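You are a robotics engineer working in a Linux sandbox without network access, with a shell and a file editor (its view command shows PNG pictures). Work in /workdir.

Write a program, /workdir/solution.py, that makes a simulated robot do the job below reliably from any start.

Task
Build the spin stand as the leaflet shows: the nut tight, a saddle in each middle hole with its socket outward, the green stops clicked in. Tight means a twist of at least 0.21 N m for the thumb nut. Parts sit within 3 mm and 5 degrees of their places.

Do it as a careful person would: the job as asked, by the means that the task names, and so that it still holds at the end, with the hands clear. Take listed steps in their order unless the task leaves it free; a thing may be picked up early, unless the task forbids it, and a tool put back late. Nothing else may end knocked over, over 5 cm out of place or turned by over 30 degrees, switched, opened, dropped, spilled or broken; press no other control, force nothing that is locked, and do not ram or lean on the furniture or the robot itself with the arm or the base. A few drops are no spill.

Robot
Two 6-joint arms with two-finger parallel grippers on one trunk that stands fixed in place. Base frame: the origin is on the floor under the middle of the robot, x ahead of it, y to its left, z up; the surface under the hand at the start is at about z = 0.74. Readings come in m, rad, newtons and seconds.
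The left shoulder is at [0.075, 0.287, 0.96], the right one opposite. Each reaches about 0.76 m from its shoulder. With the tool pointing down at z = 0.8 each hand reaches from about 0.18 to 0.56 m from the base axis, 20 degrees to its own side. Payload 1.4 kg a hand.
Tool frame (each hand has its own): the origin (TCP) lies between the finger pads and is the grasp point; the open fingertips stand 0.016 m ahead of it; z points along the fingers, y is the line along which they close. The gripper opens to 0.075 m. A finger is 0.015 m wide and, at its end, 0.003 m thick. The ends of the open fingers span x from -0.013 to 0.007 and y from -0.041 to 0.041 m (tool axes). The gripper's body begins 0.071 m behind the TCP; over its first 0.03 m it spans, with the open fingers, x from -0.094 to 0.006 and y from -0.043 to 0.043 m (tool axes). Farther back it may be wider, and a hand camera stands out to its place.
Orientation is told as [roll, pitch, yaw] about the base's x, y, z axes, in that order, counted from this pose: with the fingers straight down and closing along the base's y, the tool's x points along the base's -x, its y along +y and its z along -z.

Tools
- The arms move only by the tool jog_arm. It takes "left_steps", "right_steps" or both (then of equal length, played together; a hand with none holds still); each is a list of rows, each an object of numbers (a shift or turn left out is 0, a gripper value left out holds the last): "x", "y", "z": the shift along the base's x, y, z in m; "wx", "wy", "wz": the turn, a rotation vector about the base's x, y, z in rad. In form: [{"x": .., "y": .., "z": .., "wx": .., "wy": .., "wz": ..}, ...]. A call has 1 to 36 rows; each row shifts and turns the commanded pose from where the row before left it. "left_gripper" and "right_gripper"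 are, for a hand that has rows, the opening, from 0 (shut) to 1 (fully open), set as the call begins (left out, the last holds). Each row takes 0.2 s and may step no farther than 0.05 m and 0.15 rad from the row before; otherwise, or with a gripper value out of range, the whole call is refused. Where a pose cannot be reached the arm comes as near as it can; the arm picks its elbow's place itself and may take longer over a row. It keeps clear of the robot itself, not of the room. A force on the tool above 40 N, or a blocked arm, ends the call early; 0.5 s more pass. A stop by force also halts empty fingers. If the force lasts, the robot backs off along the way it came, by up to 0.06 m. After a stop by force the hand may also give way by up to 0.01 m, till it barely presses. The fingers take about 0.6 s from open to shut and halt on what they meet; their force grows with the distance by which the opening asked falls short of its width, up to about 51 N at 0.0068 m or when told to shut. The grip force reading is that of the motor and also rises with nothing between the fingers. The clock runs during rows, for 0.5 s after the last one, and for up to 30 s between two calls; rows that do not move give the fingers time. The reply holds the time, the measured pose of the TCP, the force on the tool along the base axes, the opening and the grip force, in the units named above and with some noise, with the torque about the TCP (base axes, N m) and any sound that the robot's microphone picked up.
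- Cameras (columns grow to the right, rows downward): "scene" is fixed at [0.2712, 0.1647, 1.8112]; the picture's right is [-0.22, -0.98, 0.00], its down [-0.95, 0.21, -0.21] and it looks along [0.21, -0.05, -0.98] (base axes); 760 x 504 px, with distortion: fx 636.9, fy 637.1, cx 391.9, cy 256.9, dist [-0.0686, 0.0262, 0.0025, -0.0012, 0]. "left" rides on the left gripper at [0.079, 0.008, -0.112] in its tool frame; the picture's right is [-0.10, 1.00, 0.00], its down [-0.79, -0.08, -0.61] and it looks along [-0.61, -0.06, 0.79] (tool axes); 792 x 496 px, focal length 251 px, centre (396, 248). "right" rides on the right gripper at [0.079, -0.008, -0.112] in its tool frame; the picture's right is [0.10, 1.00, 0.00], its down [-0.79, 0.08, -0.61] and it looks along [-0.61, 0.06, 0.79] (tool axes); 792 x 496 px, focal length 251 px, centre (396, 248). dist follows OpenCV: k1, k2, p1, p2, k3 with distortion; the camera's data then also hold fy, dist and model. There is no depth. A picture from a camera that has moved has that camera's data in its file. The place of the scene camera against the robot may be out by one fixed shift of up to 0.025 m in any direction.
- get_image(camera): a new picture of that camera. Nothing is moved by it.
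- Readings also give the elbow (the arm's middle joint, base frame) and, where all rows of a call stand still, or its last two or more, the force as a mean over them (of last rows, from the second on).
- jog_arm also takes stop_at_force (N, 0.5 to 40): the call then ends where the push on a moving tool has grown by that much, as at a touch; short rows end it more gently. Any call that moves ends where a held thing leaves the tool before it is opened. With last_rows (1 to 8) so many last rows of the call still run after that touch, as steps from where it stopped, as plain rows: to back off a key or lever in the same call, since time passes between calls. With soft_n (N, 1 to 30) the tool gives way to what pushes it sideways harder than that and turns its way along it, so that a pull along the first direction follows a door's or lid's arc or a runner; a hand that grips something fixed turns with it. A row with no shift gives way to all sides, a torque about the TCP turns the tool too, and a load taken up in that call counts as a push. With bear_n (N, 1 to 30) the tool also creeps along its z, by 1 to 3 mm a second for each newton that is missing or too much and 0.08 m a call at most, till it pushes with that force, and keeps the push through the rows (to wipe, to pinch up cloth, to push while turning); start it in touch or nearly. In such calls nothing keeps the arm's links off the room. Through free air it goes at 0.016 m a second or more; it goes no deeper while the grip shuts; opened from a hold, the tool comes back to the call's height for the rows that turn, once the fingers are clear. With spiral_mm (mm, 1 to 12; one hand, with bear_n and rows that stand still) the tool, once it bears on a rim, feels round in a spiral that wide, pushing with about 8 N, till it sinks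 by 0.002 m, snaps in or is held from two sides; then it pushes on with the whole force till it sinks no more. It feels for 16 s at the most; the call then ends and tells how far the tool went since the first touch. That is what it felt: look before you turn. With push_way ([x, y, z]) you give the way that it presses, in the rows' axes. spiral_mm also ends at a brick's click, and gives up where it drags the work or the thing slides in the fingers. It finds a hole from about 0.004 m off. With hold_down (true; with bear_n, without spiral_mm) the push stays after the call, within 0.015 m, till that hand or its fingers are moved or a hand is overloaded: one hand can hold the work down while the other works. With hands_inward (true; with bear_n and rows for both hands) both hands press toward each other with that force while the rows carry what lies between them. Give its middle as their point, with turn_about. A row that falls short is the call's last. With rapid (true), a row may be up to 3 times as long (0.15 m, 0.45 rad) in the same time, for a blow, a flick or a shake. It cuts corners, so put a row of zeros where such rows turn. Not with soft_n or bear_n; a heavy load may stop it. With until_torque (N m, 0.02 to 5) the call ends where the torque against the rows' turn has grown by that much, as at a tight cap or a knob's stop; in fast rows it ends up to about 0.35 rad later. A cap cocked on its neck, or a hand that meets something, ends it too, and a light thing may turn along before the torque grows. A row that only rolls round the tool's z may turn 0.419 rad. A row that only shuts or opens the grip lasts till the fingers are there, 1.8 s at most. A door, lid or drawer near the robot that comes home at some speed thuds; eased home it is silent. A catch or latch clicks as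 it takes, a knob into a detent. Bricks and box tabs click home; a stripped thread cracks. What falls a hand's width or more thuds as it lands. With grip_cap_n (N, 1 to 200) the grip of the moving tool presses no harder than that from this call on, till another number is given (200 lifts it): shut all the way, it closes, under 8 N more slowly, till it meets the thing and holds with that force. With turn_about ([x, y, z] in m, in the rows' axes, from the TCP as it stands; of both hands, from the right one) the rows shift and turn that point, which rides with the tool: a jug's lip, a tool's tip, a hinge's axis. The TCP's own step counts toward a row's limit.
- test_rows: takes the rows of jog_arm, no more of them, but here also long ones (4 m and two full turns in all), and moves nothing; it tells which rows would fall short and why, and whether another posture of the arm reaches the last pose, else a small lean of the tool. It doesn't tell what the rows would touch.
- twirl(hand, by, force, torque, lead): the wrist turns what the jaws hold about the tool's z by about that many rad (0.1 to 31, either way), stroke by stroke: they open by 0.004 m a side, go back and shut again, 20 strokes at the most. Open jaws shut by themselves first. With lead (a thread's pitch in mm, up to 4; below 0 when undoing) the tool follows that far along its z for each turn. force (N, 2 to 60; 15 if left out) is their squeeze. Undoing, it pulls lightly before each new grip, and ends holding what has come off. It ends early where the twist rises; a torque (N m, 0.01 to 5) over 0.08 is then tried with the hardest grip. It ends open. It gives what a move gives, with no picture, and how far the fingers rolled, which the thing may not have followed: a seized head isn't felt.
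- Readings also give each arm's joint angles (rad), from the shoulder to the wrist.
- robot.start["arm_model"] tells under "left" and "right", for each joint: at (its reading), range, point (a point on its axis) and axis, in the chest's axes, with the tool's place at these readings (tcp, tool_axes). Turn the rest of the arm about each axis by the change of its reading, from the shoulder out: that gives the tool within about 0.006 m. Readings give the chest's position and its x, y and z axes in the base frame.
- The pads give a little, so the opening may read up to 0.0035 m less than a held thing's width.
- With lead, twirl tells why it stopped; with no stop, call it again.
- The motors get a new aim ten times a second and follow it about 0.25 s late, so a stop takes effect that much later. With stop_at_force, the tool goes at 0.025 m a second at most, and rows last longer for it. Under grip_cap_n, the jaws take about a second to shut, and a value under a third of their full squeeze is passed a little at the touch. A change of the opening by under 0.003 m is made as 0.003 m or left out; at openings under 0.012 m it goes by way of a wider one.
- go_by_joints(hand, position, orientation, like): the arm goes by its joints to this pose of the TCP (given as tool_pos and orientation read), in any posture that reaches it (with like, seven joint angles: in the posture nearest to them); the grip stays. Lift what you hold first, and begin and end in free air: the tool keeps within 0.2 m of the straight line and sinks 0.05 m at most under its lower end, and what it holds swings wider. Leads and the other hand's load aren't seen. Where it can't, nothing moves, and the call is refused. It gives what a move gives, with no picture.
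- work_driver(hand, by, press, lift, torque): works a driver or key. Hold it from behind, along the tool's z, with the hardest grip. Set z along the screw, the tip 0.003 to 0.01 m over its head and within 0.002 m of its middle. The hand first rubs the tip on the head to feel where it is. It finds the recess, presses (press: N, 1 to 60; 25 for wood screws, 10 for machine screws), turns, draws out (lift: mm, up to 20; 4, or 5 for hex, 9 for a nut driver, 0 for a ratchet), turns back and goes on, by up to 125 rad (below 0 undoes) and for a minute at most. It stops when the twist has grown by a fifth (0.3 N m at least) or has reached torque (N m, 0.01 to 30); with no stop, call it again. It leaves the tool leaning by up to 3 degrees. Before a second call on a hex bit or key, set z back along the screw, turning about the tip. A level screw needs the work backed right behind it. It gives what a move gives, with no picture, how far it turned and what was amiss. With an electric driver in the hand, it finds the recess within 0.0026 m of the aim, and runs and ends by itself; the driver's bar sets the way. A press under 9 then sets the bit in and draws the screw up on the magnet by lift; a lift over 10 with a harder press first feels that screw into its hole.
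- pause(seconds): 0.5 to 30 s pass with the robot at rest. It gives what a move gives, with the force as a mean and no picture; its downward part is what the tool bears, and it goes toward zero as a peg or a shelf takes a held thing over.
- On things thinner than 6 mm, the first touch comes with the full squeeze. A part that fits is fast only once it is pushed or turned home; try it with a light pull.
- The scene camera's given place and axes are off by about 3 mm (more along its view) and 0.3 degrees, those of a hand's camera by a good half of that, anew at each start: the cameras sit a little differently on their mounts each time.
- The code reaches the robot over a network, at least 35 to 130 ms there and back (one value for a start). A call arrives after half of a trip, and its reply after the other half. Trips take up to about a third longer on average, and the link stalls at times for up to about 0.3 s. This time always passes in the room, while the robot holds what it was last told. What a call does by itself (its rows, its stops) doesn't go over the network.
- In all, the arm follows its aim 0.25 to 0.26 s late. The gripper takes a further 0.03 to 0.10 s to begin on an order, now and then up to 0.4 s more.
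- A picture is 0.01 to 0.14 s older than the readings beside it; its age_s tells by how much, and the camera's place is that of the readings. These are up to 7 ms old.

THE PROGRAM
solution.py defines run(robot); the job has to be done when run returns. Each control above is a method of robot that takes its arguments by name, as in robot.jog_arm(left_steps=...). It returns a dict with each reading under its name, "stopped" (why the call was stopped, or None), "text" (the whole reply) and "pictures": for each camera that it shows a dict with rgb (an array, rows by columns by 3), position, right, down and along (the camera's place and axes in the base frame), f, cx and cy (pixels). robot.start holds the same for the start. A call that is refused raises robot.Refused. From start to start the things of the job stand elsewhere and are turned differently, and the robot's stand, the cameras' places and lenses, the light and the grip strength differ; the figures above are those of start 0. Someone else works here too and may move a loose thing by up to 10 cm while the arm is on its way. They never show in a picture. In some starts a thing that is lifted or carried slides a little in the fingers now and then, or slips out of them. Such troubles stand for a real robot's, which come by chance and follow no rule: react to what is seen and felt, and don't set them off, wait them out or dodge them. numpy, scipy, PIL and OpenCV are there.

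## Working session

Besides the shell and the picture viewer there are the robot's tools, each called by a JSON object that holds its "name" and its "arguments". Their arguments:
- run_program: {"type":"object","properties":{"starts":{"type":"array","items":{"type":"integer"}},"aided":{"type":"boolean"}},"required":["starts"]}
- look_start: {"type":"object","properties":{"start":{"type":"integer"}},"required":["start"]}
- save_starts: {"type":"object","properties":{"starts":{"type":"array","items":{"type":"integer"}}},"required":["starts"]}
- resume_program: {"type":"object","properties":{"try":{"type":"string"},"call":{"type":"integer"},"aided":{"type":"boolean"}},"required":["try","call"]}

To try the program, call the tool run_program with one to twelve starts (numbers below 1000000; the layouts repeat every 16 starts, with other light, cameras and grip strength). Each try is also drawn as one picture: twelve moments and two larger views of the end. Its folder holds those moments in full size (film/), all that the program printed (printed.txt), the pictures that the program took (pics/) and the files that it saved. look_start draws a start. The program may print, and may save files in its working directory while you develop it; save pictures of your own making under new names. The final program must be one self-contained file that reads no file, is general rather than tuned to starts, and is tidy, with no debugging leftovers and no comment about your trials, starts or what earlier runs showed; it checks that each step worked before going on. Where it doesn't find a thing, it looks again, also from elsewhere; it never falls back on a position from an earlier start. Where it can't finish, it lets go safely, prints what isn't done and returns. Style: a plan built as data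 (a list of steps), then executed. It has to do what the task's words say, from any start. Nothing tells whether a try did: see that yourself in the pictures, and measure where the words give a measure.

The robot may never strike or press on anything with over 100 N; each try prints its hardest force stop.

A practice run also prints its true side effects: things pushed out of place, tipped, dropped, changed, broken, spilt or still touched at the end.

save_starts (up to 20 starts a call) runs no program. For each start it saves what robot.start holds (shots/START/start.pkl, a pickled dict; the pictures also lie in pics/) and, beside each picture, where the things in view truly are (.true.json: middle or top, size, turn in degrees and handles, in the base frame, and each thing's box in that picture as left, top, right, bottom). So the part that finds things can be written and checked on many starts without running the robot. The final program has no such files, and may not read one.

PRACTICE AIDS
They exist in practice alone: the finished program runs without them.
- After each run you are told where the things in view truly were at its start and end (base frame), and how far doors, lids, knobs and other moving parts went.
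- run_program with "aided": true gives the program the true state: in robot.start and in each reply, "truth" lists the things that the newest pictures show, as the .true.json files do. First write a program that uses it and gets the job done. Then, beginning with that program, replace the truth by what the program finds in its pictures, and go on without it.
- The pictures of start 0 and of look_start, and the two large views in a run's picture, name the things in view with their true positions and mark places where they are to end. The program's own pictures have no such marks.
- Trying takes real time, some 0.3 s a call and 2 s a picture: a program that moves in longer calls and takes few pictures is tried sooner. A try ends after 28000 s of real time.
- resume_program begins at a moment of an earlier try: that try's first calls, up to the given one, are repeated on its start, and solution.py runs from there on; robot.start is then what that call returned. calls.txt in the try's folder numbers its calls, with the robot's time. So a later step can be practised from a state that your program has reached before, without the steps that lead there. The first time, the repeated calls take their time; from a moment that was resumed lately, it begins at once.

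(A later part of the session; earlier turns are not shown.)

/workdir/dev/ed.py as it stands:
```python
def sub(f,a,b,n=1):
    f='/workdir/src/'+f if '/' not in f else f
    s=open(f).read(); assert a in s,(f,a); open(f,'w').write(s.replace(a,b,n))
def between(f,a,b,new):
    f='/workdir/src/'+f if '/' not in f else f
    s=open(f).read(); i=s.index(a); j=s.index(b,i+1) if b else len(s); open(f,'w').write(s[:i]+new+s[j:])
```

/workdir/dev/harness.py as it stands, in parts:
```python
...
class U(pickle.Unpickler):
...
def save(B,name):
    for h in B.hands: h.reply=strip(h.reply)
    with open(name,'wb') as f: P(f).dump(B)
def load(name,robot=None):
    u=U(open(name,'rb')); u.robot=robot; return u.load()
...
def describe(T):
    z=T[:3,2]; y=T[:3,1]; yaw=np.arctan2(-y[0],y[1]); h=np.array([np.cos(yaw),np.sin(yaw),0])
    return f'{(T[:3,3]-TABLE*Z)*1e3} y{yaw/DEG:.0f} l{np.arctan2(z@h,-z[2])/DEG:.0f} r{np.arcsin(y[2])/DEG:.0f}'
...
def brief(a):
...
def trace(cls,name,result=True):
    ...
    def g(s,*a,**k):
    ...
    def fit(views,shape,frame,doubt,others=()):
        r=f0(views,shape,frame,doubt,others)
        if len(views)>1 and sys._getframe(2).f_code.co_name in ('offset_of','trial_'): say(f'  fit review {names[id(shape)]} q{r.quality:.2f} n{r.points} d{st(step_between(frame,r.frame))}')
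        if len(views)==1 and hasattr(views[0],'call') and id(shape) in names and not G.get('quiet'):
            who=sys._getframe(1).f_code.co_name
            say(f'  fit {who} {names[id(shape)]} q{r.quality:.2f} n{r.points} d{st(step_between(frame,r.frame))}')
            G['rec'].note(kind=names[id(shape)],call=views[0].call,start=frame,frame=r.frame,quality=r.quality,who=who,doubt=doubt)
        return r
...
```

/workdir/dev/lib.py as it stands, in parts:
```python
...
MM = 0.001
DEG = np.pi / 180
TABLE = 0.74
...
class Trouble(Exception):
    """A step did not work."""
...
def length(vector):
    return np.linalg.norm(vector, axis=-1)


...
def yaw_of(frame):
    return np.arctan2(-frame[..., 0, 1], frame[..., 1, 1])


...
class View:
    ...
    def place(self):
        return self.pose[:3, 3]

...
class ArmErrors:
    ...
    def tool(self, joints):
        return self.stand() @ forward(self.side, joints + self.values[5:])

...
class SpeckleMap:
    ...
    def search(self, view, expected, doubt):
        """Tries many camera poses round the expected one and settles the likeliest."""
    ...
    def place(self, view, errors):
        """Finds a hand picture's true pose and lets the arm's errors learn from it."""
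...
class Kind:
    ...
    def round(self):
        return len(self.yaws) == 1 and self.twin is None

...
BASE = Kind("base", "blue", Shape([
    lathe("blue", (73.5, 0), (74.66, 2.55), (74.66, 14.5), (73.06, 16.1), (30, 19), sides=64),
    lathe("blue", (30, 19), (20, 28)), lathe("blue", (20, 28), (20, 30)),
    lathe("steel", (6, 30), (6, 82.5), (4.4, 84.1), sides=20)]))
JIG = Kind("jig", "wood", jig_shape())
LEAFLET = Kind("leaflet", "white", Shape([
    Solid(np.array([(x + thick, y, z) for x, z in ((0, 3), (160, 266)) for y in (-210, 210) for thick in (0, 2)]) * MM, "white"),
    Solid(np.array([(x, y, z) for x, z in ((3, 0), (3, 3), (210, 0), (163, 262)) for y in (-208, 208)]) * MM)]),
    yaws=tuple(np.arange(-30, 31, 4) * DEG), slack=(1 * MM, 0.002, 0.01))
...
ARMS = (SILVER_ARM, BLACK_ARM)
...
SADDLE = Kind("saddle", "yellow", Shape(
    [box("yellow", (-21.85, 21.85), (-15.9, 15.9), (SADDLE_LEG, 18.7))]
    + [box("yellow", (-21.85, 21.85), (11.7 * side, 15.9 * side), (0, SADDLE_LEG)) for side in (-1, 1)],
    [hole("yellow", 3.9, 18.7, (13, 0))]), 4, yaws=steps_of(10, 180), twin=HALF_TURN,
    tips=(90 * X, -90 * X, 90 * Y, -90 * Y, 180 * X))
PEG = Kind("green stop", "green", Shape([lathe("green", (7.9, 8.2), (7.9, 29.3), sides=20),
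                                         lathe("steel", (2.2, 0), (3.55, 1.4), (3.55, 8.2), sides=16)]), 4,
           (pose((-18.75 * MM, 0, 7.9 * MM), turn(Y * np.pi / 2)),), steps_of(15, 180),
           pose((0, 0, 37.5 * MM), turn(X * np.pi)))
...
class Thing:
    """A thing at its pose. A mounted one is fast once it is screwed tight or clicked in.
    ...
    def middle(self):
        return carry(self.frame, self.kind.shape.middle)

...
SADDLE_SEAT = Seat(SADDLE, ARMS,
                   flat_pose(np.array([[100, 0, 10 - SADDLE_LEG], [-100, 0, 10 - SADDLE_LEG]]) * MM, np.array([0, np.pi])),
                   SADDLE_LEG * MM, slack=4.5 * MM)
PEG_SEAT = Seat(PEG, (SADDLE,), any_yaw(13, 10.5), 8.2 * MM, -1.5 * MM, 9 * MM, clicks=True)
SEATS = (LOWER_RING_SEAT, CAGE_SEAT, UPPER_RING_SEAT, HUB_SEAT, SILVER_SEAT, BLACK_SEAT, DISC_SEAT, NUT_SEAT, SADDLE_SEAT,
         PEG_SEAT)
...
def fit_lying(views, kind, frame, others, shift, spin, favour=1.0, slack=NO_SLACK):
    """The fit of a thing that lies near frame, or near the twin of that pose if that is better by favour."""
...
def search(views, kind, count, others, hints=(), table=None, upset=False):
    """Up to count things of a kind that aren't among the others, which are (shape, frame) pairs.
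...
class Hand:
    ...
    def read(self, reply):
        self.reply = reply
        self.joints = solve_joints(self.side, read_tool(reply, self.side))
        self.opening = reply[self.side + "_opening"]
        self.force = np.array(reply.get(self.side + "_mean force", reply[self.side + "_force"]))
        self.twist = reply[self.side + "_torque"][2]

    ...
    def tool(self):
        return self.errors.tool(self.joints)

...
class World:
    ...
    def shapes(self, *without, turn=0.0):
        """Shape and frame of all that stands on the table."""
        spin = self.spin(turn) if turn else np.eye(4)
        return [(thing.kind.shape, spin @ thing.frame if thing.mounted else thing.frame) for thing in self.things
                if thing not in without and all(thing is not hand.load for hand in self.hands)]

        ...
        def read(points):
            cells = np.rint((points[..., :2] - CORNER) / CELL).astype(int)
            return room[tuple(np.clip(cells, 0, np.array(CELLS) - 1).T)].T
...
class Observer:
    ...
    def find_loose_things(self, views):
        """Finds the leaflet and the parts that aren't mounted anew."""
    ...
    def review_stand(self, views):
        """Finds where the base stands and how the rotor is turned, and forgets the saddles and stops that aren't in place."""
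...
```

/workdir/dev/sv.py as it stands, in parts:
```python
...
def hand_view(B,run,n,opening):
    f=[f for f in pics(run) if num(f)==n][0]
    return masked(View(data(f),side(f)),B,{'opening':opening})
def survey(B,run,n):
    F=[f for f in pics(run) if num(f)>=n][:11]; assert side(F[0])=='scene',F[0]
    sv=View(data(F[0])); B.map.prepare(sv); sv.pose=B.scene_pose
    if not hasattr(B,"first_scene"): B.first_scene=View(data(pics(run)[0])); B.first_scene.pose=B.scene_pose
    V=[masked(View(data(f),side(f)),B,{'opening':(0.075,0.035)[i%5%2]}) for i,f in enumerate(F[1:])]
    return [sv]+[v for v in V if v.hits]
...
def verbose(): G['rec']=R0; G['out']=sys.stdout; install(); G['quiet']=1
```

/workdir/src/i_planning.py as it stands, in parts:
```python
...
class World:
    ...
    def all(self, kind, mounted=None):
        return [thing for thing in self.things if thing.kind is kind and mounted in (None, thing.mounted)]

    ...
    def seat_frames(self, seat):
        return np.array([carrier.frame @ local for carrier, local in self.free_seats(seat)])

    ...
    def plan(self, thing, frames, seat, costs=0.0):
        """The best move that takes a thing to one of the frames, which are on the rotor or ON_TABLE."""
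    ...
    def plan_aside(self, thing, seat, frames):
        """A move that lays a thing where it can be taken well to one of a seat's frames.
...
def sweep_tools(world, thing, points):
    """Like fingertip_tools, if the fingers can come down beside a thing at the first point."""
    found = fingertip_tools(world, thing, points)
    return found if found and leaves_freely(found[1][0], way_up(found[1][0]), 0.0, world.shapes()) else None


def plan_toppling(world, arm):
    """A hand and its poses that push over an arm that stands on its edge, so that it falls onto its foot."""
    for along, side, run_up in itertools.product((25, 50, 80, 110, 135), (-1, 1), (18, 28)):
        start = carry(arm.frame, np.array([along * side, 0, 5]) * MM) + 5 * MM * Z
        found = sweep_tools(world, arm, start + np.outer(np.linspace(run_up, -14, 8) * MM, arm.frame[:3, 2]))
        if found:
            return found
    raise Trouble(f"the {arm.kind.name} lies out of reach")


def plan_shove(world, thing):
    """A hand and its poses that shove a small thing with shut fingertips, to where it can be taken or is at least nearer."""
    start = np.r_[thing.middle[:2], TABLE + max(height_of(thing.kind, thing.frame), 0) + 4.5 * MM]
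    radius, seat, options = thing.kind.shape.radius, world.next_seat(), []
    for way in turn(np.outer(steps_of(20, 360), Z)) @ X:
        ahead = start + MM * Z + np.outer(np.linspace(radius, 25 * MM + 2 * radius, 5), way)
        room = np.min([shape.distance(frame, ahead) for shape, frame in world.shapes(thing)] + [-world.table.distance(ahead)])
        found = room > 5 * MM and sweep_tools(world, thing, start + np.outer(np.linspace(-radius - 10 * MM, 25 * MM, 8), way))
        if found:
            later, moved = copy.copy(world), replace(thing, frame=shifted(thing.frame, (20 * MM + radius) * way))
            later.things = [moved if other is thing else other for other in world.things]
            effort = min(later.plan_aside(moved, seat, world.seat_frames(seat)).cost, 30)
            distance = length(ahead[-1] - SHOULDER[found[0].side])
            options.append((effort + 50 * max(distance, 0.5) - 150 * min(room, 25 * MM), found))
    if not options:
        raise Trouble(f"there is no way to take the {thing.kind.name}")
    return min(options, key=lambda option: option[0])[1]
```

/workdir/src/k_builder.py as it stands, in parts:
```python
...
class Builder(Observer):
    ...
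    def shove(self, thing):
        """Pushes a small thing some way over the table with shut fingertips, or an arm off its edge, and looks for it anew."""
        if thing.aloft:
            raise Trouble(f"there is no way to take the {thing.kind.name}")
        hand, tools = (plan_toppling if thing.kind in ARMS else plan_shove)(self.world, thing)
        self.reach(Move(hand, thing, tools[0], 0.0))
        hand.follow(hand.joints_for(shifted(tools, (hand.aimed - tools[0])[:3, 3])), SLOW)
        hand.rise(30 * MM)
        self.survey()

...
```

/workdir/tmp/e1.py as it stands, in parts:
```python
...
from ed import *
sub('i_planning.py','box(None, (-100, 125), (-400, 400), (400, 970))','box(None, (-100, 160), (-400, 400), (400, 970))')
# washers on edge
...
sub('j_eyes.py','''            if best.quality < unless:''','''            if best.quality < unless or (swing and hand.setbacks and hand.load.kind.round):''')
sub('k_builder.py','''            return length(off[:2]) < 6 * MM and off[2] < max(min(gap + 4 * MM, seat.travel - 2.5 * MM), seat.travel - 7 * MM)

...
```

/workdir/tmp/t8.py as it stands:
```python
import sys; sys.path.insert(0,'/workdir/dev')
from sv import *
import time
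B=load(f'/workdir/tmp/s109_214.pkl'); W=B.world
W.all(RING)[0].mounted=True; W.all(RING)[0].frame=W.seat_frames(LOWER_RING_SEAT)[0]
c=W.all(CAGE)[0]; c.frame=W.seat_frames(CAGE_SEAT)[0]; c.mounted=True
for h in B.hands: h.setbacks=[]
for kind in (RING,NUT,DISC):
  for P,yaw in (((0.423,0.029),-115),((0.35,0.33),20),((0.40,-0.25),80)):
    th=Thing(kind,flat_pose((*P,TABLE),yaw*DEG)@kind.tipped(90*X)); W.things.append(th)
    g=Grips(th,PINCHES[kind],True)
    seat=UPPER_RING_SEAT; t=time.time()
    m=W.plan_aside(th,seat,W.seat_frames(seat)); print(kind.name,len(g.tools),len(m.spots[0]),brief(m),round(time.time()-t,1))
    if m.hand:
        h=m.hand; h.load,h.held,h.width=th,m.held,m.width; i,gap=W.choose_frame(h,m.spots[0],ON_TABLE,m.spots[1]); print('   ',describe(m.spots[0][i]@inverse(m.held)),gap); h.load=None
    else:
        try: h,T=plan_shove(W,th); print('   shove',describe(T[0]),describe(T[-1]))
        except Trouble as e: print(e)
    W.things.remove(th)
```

```bash
cd /workdir; cat > tmp/e3.py <<'E'
import sys; sys.path.insert(0,'/workdir/dev')
from ed import *
between('i_planning.py','def plan_toppling(world, arm):','def plan_shove(','''def plan_toppling(world, thing):
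    """A hand and its poses that push over a thing that stands on its edge; an arm so that it falls onto its foot."""
    alongs, ways = ((0,), (-1, 1)) if thing.kind.round else ((25, 50, 80, 110, 135), (1,))
    for along, side, way, run_up in itertools.product(alongs, (-1, 1), ways, (18, 28)):
        start = thing.middle + along * side * MM * thing.frame[:3, 0] + 5 * MM * Z
        found = sweep_tools(world, thing, start + np.outer(np.linspace(run_up, -14, 8) * way * MM, thing.frame[:3, 2]))
        if found:
            return found
    raise Trouble(f"the {thing.kind.name} lies out of reach")


''')
sub('k_builder.py','''with shut fingertips, or an arm off its edge, and looks for it anew."""''','''with shut fingertips, or a flat one off its edge, and looks again."""''')
sub('k_builder.py','''        hand, tools = (plan_toppling if thing.kind in ARMS else plan_shove)(self.world, thing)
''','''        on_edge = thing.upset and (thing.kind in ARMS or thing.kind.round)
        hand, tools = (plan_toppling if on_edge else plan_shove)(self.world, thing)
''')
E
python3 tmp/e3.py; python3 build.py; sed -i 's/plan_shove(W,th)/plan_toppling(W,th)/' tmp/t8.py; (python3 tmp/t8.py 2>&1 | cut -c1-160 > tmp/a.txt &); cat > tmp/t9.py <<'E'
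import sys; sys.path.insert(0,'/workdir/dev')
from sv import *
import time
run='041_start103'; verbose()
B=load(f'/workdir/runs/{run}r/state_survey0.pkl'); W=B.world; B.surveys=2
W.things=[t for t in W.things if t.kind in (BASE,JIG,LEAFLET)]
for seat in SEATS[:8]+(SADDLE_SEAT,)*4: W.things.append(Thing(seat.kind,W.seat_frames(seat)[0],mounted=True))
for n in (688,1100,1123):
    V=survey(B,run,n); t=time.time(); B.review_stand(V); B.find_loose_things(V); print(n,len(V),round(time.time()-t),[brief(t)+'*'*t.mounted for t in W.things if t.kind in (PEG,SADDLE)])
    for th in W.all(PEG,False):
        m=W.plan(th,W.seat_frames(PEG_SEAT),PEG_SEAT); print('  direct',brief(th),brief(m))
        if th.place[2]>TABLE+0.012:
            print('  aside',brief(W.plan_aside(th,PEG_SEAT,W.seat_frames(PEG_SEAT))))
            try: h,T=plan_shove(W,th); print('   shove',describe(T[0]),describe(T[-1]))
            except Trouble as e: print(e)
save(B,'/workdir/tmp/s103.pkl')
E
python3 tmp/t9.py 2>&1 | cut -c1-330; cat tmp/a.txt | grep -A1 none
```

```text
   0 review_stand .
   0  search base 1 base@[456  59   0] q0.49
   0  search base 1 base@[456  59   0] q0.49
   0  offset_of . saddle@[556  49  94] .
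   0   -> [ 0.6875 -0.0683  1.3578]mm [ 0.1775 -0.6387 -1.1210]deg
   0  offset_of . saddle@[357  69  94] .
   0   -> [-1.3782  0.1378  1.3121]mm [0.4556 0.0200 0.1030]deg
   0  offset_of . saddle@[466 159  94] .
   0   -> [0.0301 0.3002 1.4800]mm [-0.1406 -0.4526  0.0454]deg
   0  offset_of . saddle@[446 -40  94] .
   0   -> [-0.0327 -0.3287  1.7004]mm [-0.4489 -0.2888  0.1625]deg
   0 search leaflet 1 leaflet@[716  78   4] q0.72
   0 search green stop 4 green stop@[ 509 -252    8] q0.78 green stop@[579  37   7] q0.76 green stop@[498 -76  16] q0.72 green stop@[ 365 -259    8] q0.67
688 11 14 ['saddle@[556  49  94]*', 'saddle@[357  69  94]*', 'saddle@[466 159  94]*', 'saddle@[446 -40  94]*', 'green stop@[ 509 -252    8]', 'green stop@[579  37   7]', 'green stop@[498 -76  16]', 'green stop@[ 365 -259    8]']
  direct green stop@[ 509 -252    8] [right green stop@[ 509 -252    8] [ 530.6732 -263.3088   17.2963] y-25 l-8 r10 open30 turn0 c19.1]
  direct green stop@[579  37   7] [none]
  direct green stop@[498 -76  16] [right green stop@[498 -76  16] [520.0524 -83.0826  27.1704] y-13 l-0 r10 open30 turn-30 c30.4]
  aside [right green stop@[498 -76  16] [520.2655 -83.4312  27.0789] y-25 l-4 r10 open30 turn0 c4.3]
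   shove [517.3488 -52.6658  28.3845] y-75 l-10 r5 [ 508.3809 -103.5255   28.3845] y-75 l-10 r5
  direct green stop@[ 365 -259    8] [right green stop@[ 365 -259    8] [ 392.7773 -258.8069   18.5246] y-0 l-32 r0 open30 turn0 c7.5]
   0 review_stand .
   0  search base 1 base@[457  59  -1] q0.36
   0  search base 1 base@[457  59  -1] q0.36
   0  offset_of . saddle@[544  10  94] .
   0   -> [ 0.3468 -0.1938  1.3402]mm [-0.2723 -0.6769 -0.7727]deg
   0  offset_of . saddle@[369 108  94] .
   0   -> [ 0.1222 -0.0684  1.0675]mm [ 0.0854 -0.5146  0.2928]deg
   0  offset_of . saddle@[505 147  94] .
   0   -> [-0.0127 -0.0228  1.0423]mm [ 0.4238 -0.5688  0.6675]deg
   0  offset_of . saddle@[408 -28  94] .
   0   -> [-0.2015 -0.3608  1.2120]mm [ 0.4977 -0.6680 -0.3930]deg
   0 search leaflet 1 leaflet@[716  78   4] q0.65
   0 search green stop 4 green stop@[514 157 106] q0.89 green stop@[401 -40 106] q0.86 green stop@[358 114 106] q0.82 green stop@[498 -76  16] q0.72
1100 11 11 ['saddle@[544  10  94]*', 'saddle@[369 108  94]*', 'saddle@[505 147  94]*', 'saddle@[408 -28  94]*', 'green stop@[512 158 105]*', 'green stop@[402 -39 105]*', 'green stop@[358 114 105]*', 'green stop@[498 -76  16]']
  direct green stop@[498 -76  16] [right green stop@[498 -76  16] [520.1074 -83.1477  27.0380] y-13 l-0 r10 open30 turn90 c28.4]
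  aside [right green stop@[498 -76  16] [519.4585 -83.0015  27.5840] y-13 l4 r10 open30 turn0 c3.3]
there is no way to take the green stop
   0 review_stand .
   0  search base 1 base@[457  59   0] q0.43
   0  search base 1 base@[457  59   0] q0.43
   0  offset_of . saddle@[544  10  94] .
   0   -> [ 0.5660 -0.3166  0.8538]mm [ 0.3763 -0.4765 -0.7856]deg
   0  offset_of . saddle@[369 108  94] .
   0   -> [-0.0792  0.0444  1.1728]mm [-0.0788 -0.3416  0.0170]deg
   0  offset_of . saddle@[505 146  94] .
   0   -> [-0.0443 -0.0791  1.4082]mm [-0.3152 -0.5969  0.2500]deg
   0  offset_of . saddle@[408 -28  94] .
   0   -> [-0.0909 -0.1625  1.3118]mm [ 0.3945 -0.1570 -0.0612]deg
   0  offset_of . green stop@[512 158 105] .
   0   -> [-0.0297 -0.0532  1.1324]mm [ 0.0124 -0.3176  2.1031]deg
   0  offset_of . green stop@[401 -39 105] .
   0   -> [-0.1703 -0.3046  1.6639]mm [0.1496 0.0403 0.0033]deg
   0  offset_of . green stop@[358 114 105] .
   0   -> [-0.2177  0.1219  1.6157]mm [-0.1114  0.2552  0.1672]deg
   0 search leaflet 1 leaflet@[715  79   4] q0.54
   0 search green stop 1 green stop@[498 -77  16] q0.71
1123 10 9 ['saddle@[544  10  94]*', 'saddle@[369 108  94]*', 'saddle@[505 146  94]*', 'saddle@[408 -28  94]*', 'green stop@[512 158 105]*', 'green stop@[401 -39 105]*', 'green stop@[358 114 105]*', 'green stop@[498 -77  16]']
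  direct green stop@[498 -77  16] [right green stop@[498 -77  16] [520.2691 -83.2983  27.1171] y-12 l-0 r10 open30 turn90 c28.6]
  aside [right green stop@[498 -77  16] [519.6166 -83.1692  27.6630] y-12 l4 r10 open30 turn0 c3.3]
   shove [519.1764 -59.0596  27.9921] y-75 l0 r5 [ 510.2085 -109.9193   27.9921] y-75 l0 r5
bearing ring 2352 559 [none] 2.1
   shove [340.4234 350.6114  37.9000] y-90 l0 r0 [354.7883 311.1443  37.9000] y-90 l0 r0
--
thumb nut 2352 574 [none] 2.0
   shove [340.4234 350.6114  35.8000] y-90 l0 r0 [354.7883 311.1443  35.8000] y-90 l0 r0
```

```bash
cd /workdir; cat > tmp/t10.py <<'E'
import sys; sys.path.insert(0,'/workdir/dev')
from sv import *
import time
run='041_start103'
B=load('/workdir/tmp/s103.pkl'); W=B.world; L=B.hands[0]
W.things=[t for t in W.things if t.kind is not PEG]
ims=[]
for n,seq in ((688,(776,778,780,782,784,786,788)),(792,(851,853,855,858,862,864,866,868,877,894,896,898,900,902)),(907,(931,933,935,937,939,941,943)),(948,(972,974,976,978,980,982)),(987,(1011,1013,1016)),(1020,(1044,1046,1048,1050,1052,1056))):
    V=survey(B,run,n); fit=[f for f in search(V,PEG,4,W.shapes(),(),W.table,True) if f.frame[0,3]>0.56 and f.frame[2,3]<0.76 and f.frame[1,3]>0]
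    th=Thing(PEG,fit[0].frame); print(n,brief(th),round(yaw_of(th.frame)/DEG))
    for k in seq:
        v=hand_view(B,run,k,0.03); others=W.shapes(*W.rotor)
        if length(v.tool[:2,3]-th.middle[:2])>0.06 or v.tool[2,3]>0.85: continue
        f=fit_lying([v],PEG,th.frame,others,2*MM,0.06,1.08); g=fit_lying([v],PEG,th.frame,others,6*MM,0.15,1.08)
        print('  ',k,describe(v.tool),f'hits {v.hits}/{len(v.marks)} sd{np.sqrt(np.trace(v.doubt[:3,:3]))*1e3:.1f}',f'q{f.quality:.2f}/{f.points}',(f.frame-th.frame)[:3,3]*1e3,f'q{g.quality:.2f}/{g.points}',(g.frame-th.frame)[:3,3]*1e3)
E
python3 tmp/t10.py 2>&1 | sed -e 's/\([0-9]\.[0-9]\)[0-9][0-9][0-9]/\1/g' | cut -c1-200
```

```text
688 green stop@[579  38   8] 84
   776 [576.2  66.4  55.2] y-96 l47 r-0 hits 5/9 sd1.0 q0.73/62 [-0.1 -0.3  0.0] q0.73/62 [-0.1 -0.3  0.0]
   778 [581.8  65.0  30.3] y-96 l48 r0 hits 0/3 sd1.3 q0.78/54 [ 0.9 -6.8  0.8] q0.80/53 [ 0.6 -8.7  0.4]
   780 [583.0  56.5  61.6] y-96 l48 r1 hits 0/6 sd1.4 q0.80/63 [ 3.0 -5.1  0.2] q0.79/63 [ 3.0 -5.4  0.1]
   782 [588.3  59.8  36.8] y-95 l48 r1 hits 0/3 sd1.5 q0.86/58 [ 3.1 -4.0  0.2] q0.84/58 [ 3.0 -4.7  0.1]
   784 [583.3  61.7  34.7] y-96 l48 r0 hits 0/4 sd1.5 q0.80/58 [ 3.4 -3.2  0.2] q0.83/58 [ 3.4 -3.7  0.1]
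   786 [583.7  61.0  34.2] y-96 l48 r0 hits 0/4 sd1.5 q0.11/91 [ 5.5 38.0 -0.0] q0.76/57 [ 5.2 -4.6  0.1]
   788 [581.2  58.8  93.9] y-85 l41 r-1 hits 0/9 sd1.7 q0.02/88 [ 2.0 37.5 -0.0] q0.03/89 [ 0.8 35.5  0.0]
792 green stop@[581  37   8] 84
   894 [576.8  67.7  98.6] y-83 l43 r1 hits 0/6 sd1.9 q0.76/65 [ 3.5 -3.5  0.1] q0.76/63 [ 3.6 -3.7  0.0]
   896 [586.8  61.3  35.5] y-84 l44 r0 hits 0/4 sd2.1 q0.53/58 [ 1.4 -7.7  0.4] q0.81/56 [  2.3 -10.3   0.4]
   898 [568.8  60.7  95.3] y-108 l44 r9 hits 8/9 sd0.9 q0.75/72 [ 0.1 -0.6  0.0] q0.76/72 [ 0.1 -0.7  0.0]
   900 [584.1  64.2  56.4] y-96 l48 r1 hits 0/4 sd1.4 q0.77/60 [ 2.6 -1.0  0.0] q0.77/60 [ 2.6 -1.1  0.0]
   902 [589.7  65.3  35.1] y-95 l48 r0 hits 0/3 sd1.5 q0.02/87 [ 4.5 37.0  0.0] q0.04/57 [ 3.0  0.0 -0.0]
907 green stop@[581  37   8] 85
   931 [577.4  65.8  54.4] y-94 l47 r-1 hits 0/6 sd1.8 q0.80/59 [ 1.8 -2.5  0.1] q0.80/59 [ 1.8 -2.8  0.0]
   933 [587.4  60.1  36.7] y-95 l48 r1 hits 0/5 sd1.9 q0.88/58 [ 3.8 -4.8  0.4] q0.77/56 [ 3.8 -7.7  0.0]
   935 [584.9  57.3  95.0] y-84 l49 r-0 hits 0/16 sd2.1 q0.00/101 [ 3.2 37.3 -0.0] q0.01/72 [-2.7 -1.9  0.0]
   937 [584.5  57.5  93.9] y-84 l49 r-0 hits 0/6 sd2.1 q0.75/69 [-0.9 -3.4  0.2] q0.76/69 [-0.9 -3.5  0.1]
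   939 [583.5  63.8  38.6] y-82 l47 r1 hits 0/3 sd2.3 q0.86/58 [-1.1 -2.1  0.1] q0.86/58 [-1.1 -2.4  0.0]
   941 [575.7  63.6  48.5] y-96 l48 r-1 hits 0/4 sd2.6 q0.04/91 [ 3.1 36.7  0.0] q0.55/55 [  8.0 -14.4   0.2]
   943 [594.1  47.8  61.2] y-92 l49 r2 hits 0/4 sd2.7 q0.06/108 [ 5.4 37.8 -0.0] q0.07/110 [ 5.7 38.1 -0.0]
948 green stop@[581  37   8] 85
   972 [580.2  66.8  56.8] y-94 l47 r-0 hits 0/5 sd1.8 q0.75/60 [ 2.3 -2.6  0.2] q0.76/60 [ 2.3 -2.8  0.1]
   974 [585.5  61.6  32.5] y-95 l48 r0 hits 0/4 sd1.9 q0.75/56 [ 3.8 -7.2  0.7] q0.70/53 [  4.2 -10.5   0.1]
   976 [573.1  58.9  95.3] y-107 l45 r10 hits 8/9 sd0.8 q0.75/72 [-0.1 -0.5  0.0] q0.75/72 [-0.1 -0.5  0.0]
   978 [586.4  67.4  59.5] y-96 l47 r2 hits 0/6 sd1.3 q0.78/59 [ 5.3 -1.3  0.1] q0.76/59 [ 5.3 -1.4  0.1]
   980 [587.6  65.9  36.7] y-94 l48 r-0 hits 0/4 sd1.4 q0.04/87 [ 3.4 37.2  0.0] q0.79/56 [ 8.6 -4.7  0.2]
   982 [572.8  61.4  91.5] y-96 l45 r9 hits 0/9 sd1.8 q0.01/95 [ 2.8 37.3  0.0] q0.01/94 [ 1.1 36.8  0.0]
987 green stop@[581  37   8] 84
   1011 [578.7  65.7  55.3] y-95 l47 r0 hits 0/6 sd1.9 q0.77/61 [ 1.4 -0.9  0.1] q0.76/61 [ 1.4 -0.9  0.0]
   1013 [583.7  63.8  30.0] y-95 l48 r-1 hits 0/4 sd2.0 q0.08/57 [ 1.3 -0.3  0.0] q0.52/52 [  3.8 -13.1   0.1]
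   1016 [565.3  61.6 100.9] y-121 l43 r21 hits 16/19 sd0.7 q0.78/74 [-0.4 -0.1  0.0] q0.78/74 [-0.4 -0.1  0.0]
1020 green stop@[581  37   8] 85
   1044 [580.2  67.6  56.1] y-94 l47 r-0 hits 0/5 sd1.8 q0.77/60 [ 1.2 -1.6  0.1] q0.77/60 [ 1.2 -1.8  0.0]
   1046 [584.9  62.4  31.0] y-95 l48 r-0 hits 0/3 sd1.9 q0.79/55 [ 3.9 -6.2  0.7] q0.81/55 [ 3.7 -7.7  0.3]
   1048 [594.1  58.3  58.8] y-84 l52 r-8 hits 0/5 sd2.0 q0.74/64 [ 5.5 -1.6  0.1] q0.74/64 [ 5.6 -1.8  0.1]
   1050 [590.1  63.5  33.8] y-81 l53 r-11 hits 0/3 sd2.1 q0.78/56 [ 2.0 -6.4  0.9] q0.82/55 [ 2.1 -9.1  0.4]
   1052 [590.0  59.4  40.4] y-84 l52 r-10 hits 0/5 sd2.1 q0.78/58 [ 2.1 -5.6  0.7] q0.81/58 [ 2.1 -7.1  0.3]
   1056 [590.4  57.8  20.0] y-84 l53 r-9 hits 0/0 sd2.2 q0.68/54 [ 4.6 -0.1 -0.1] q0.70/53 [ 6.3 -0.2 -0.0]
```

```bash
cd /workdir; sed -i 's/g=fit_lying(\[v\],PEG,th.frame,others,6\*MM,0.15,1.08)/g=fit_lying([v],PEG,th.frame,others,3*MM,0.06,1.08,(2.5*MM,0.01,0.01))/' tmp/t10.py; python3 tmp/t10.py 2>&1 | sed -e 's/\([0-9]\.[0-9]\)[0-9][0-9][0-9]/\1/g' | cut -c1-200 | cut -d' ' -f4- | sed 's/\[[^]]*\] y//' ; cat > tmp/t11.py <<'E'
import glob,re,collections
for f in sorted(glob.glob('/workdir/runs/03[0-9]_start*[0-9]/trace.txt')+glob.glob('/workdir/runs/029_start*[0-9]/trace.txt')):
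    L=open(f).read().split('\n'); z=[l.split()[0] for l in L if re.search(r'look \w+ hits 0/',l)]
    if z: print(f.split('/')[3],len(z),' '.join(z[:14]))
E
python3 tmp/t11.py
```

```text
 38   8] 84
776 -96 l47 r-0 hits 5/9 sd1.0 q0.73/62 [-0.1 -0.3  0.0] q0.74/62 [-0.0  0.4  0.3]
778 -96 l48 r0 hits 0/3 sd1.3 q0.78/54 [ 0.9 -6.8  0.8] q0.87/56 [ 1.6 -1.0  2.5]
780 -96 l48 r1 hits 0/6 sd1.4 q0.80/63 [ 3.0 -5.1  0.2] q0.77/64 [ 3.4 -2.7  1.4]
782 -95 l48 r1 hits 0/3 sd1.5 q0.86/58 [ 3.1 -4.0  0.2] q0.82/59 [ 3.4 -2.4  0.8]
784 -96 l48 r0 hits 0/4 sd1.5 q0.80/58 [ 3.4 -3.2  0.2] q0.81/59 [ 3.7 -1.4  0.8]
786 -96 l48 r0 hits 0/4 sd1.5 q0.11/91 [ 5.5 38.0 -0.0] q0.75/58 [ 5.5 -2.2  0.8]
788 -85 l41 r-1 hits 0/9 sd1.7 q0.02/88 [ 2.0 37.5 -0.0] q0.04/89 [ 1.2 37.1  0.3]
 37   8] 84
894 -83 l43 r1 hits 0/6 sd1.9 q0.76/65 [ 3.5 -3.5  0.1] q0.74/65 [ 3.2 -0.9  2.4]
896 -84 l44 r0 hits 0/4 sd2.1 q0.53/58 [ 1.4 -7.7  0.4] q0.87/59 [ 2.0 -1.6  3.6]
898 -108 l44 r9 hits 8/9 sd0.9 q0.75/72 [ 0.1 -0.6  0.0] q0.77/72 [ 0.1 -0.4  0.2]
900 -96 l48 r1 hits 0/4 sd1.4 q0.77/60 [ 2.6 -1.0  0.0] q0.79/61 [ 2.8 -0.1  0.5]
902 -95 l48 r0 hits 0/3 sd1.5 q0.02/87 [ 4.5 37.0  0.0] q0.02/87 [ 3.9 36.8  1.9]
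 37   8] 85
931 -94 l47 r-1 hits 0/6 sd1.8 q0.80/59 [ 1.8 -2.5  0.1] q0.76/60 [ 1.9 -0.7  1.0]
933 -95 l48 r1 hits 0/5 sd1.9 q0.88/58 [ 3.8 -4.8  0.4] q0.85/59 [ 4.2 -1.8  1.4]
935 -84 l49 r-0 hits 0/16 sd2.1 q0.00/101 [ 3.2 37.3 -0.0] q0.01/73 [-0.6 -0.7  0.8]
937 -84 l49 r-0 hits 0/6 sd2.1 q0.75/69 [-0.9 -3.4  0.2] q0.76/72 [-0.9 -1.1  1.9]
939 -82 l47 r1 hits 0/3 sd2.3 q0.86/58 [-1.1 -2.1  0.1] q0.86/59 [-1.1 -0.7  0.6]
941 -96 l48 r-1 hits 0/4 sd2.6 q0.04/91 [ 3.1 36.7  0.0] q0.05/92 [ 2.4 36.9  0.9]
943 -92 l49 r2 hits 0/4 sd2.7 q0.06/108 [ 5.4 37.8 -0.0] q0.08/107 [ 5.4 37.3 -0.5]
 37   8] 85
972 -94 l47 r-0 hits 0/5 sd1.8 q0.75/60 [ 2.3 -2.6  0.2] q0.78/61 [ 2.5 -0.5  1.2]
974 -95 l48 r0 hits 0/4 sd1.9 q0.75/56 [ 3.8 -7.2  0.7] q0.78/58 [ 4.4 -1.3  2.5]
976 -107 l45 r10 hits 8/9 sd0.8 q0.75/72 [-0.1 -0.5  0.0] q0.77/72 [-0.0 -0.4  0.0]
978 -96 l47 r2 hits 0/6 sd1.3 q0.78/59 [ 5.3 -1.3  0.1] q0.80/60 [5.6 0.4 1.1]
980 -94 l48 r-0 hits 0/4 sd1.4 q0.04/87 [ 3.4 37.2  0.0] q0.13/57 [ 2.7 -0.6  0.2]
982 -96 l45 r9 hits 0/9 sd1.8 q0.01/95 [ 2.8 37.3  0.0] q0.01/95 [ 2.7 37.3  0.0]
 37   8] 84
1011 -95 l47 r0 hits 0/6 sd1.9 q0.77/61 [ 1.4 -0.9  0.1] q0.75/62 [1.5 0.1 0.6]
1013 -95 l48 r-1 hits 0/4 sd2.0 q0.08/57 [ 1.3 -0.3  0.0] q0.88/53 [ 6.2 -1.3  3.7]
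1016 -121 l43 r21 hits 16/19 sd0.7 q0.78/74 [-0.4 -0.1  0.0] q0.78/75 [-0.3  0.2  0.4]
 37   8] 85
1044 -94 l47 r-0 hits 0/5 sd1.8 q0.77/60 [ 1.2 -1.6  0.1] q0.78/61 [ 1.3 -0.3  0.7]
1046 -95 l48 r-0 hits 0/3 sd1.9 q0.79/55 [ 3.9 -6.2  0.7] q0.88/57 [ 4.4 -1.1  2.1]
1048 -84 l52 r-8 hits 0/5 sd2.0 q0.74/64 [ 5.5 -1.6  0.1] q0.76/65 [ 5.5 -0.2  0.8]
1050 -81 l53 r-11 hits 0/3 sd2.1 q0.78/56 [ 2.0 -6.4  0.9] q0.84/56 [ 2.1 -1.4  2.2]
1052 -84 l52 r-10 hits 0/5 sd2.1 q0.78/58 [ 2.1 -5.6  0.7] q0.81/60 [ 2.2 -1.4  1.9]
1056 -84 l53 r-9 hits 0/0 sd2.2 q0.68/54 [ 4.6 -0.1 -0.1] q0.69/53 [ 5.7 -1.0 -0.2]
029_start32 5 233 274 276 278 281
029_start33 7 294 296 299 610 723 725 728
029_start37 4 58 60 63 313
029_start38 1 233
029_start39 4 337 339 342 344
029_start41 1 665
029_start44 3 188 190 298
029_start45 3 147 160 286
030_start52 1 233
030_start53 12 60 62 64 66 68 71 376 378 381 623 628 741
030_start55 16 15 22 68 324 326 328 330 332 334 337 420 422 425 818
030_start56 1 661
030_start58 5 58 60 62 66 103
030_start59 4 634 712 754 822
030_start61 6 341 417 419 421 423 426
030_start62 18 40 173 175 177 179 182 185 187 189 191 194 197 199 201
030_start63 14 80 82 86 89 222 224 226 230 232 530 775 777 779 783
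032_start61 7 949 953 955 989 991 993 995
033_start61 11 951 953 955 987 1015 1043 1045 1047 1049 1080 1107
035_start64 2 183 731
035_start65 18 158 207 251 253 255 258 435 439 444 516 518 520 522 524
035_start66 8 36 42 44 61 63 354 623 653
035_start68 6 222 229 231 233 237 496
035_start69 8 60 62 65 383 386 647 770 774
035_start70 6 193 228 231 487 589 732
035_start71 18 294 296 298 301 303 685 687 742 744 746 748 750 752 754
035_start74 6 60 62 65 156 158 160
035_start75 4 645 647 649 652
035_start77 18 461 547 552 917 919 921 923 955 957 959 988 1011 1013 1015
036_start68 6 34 263 265 267 310 312
038_start68 1 306
```

```bash
cd /workdir; ls; ls src; wc -l src/*.py solution.py; ls runs | tail
```

```text
build.py
dev
mont.py
pics
runs
shots
solution.py
src
src_028
src_029
src_030
src_035
src_039
src_040
src_041
start0
tmp
a_geometry.py
b_kinematics.py
c_views.py
d_mapping.py
e_shapes.py
f_parts.py
f_seats.py
g_fitting.py
g_search.py
h_hand.py
i_planning.py
j_eyes.py
k_builder.py
   106 src/a_geometry.py
   103 src/b_kinematics.py
   144 src/c_views.py
   181 src/d_mapping.py
   131 src/e_shapes.py
   208 src/f_parts.py
    46 src/f_seats.py
   152 src/g_fitting.py
   197 src/g_search.py
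   159 src/h_hand.py
   611 src/i_planning.py
   259 src/j_eyes.py
   391 src/k_builder.py
  2640 solution.py
  5328 total
041_start102r
041_start103
041_start103r
041_start104
041_start109
041_start109r
041_start110
041_start111
041_start97
041_start98
```

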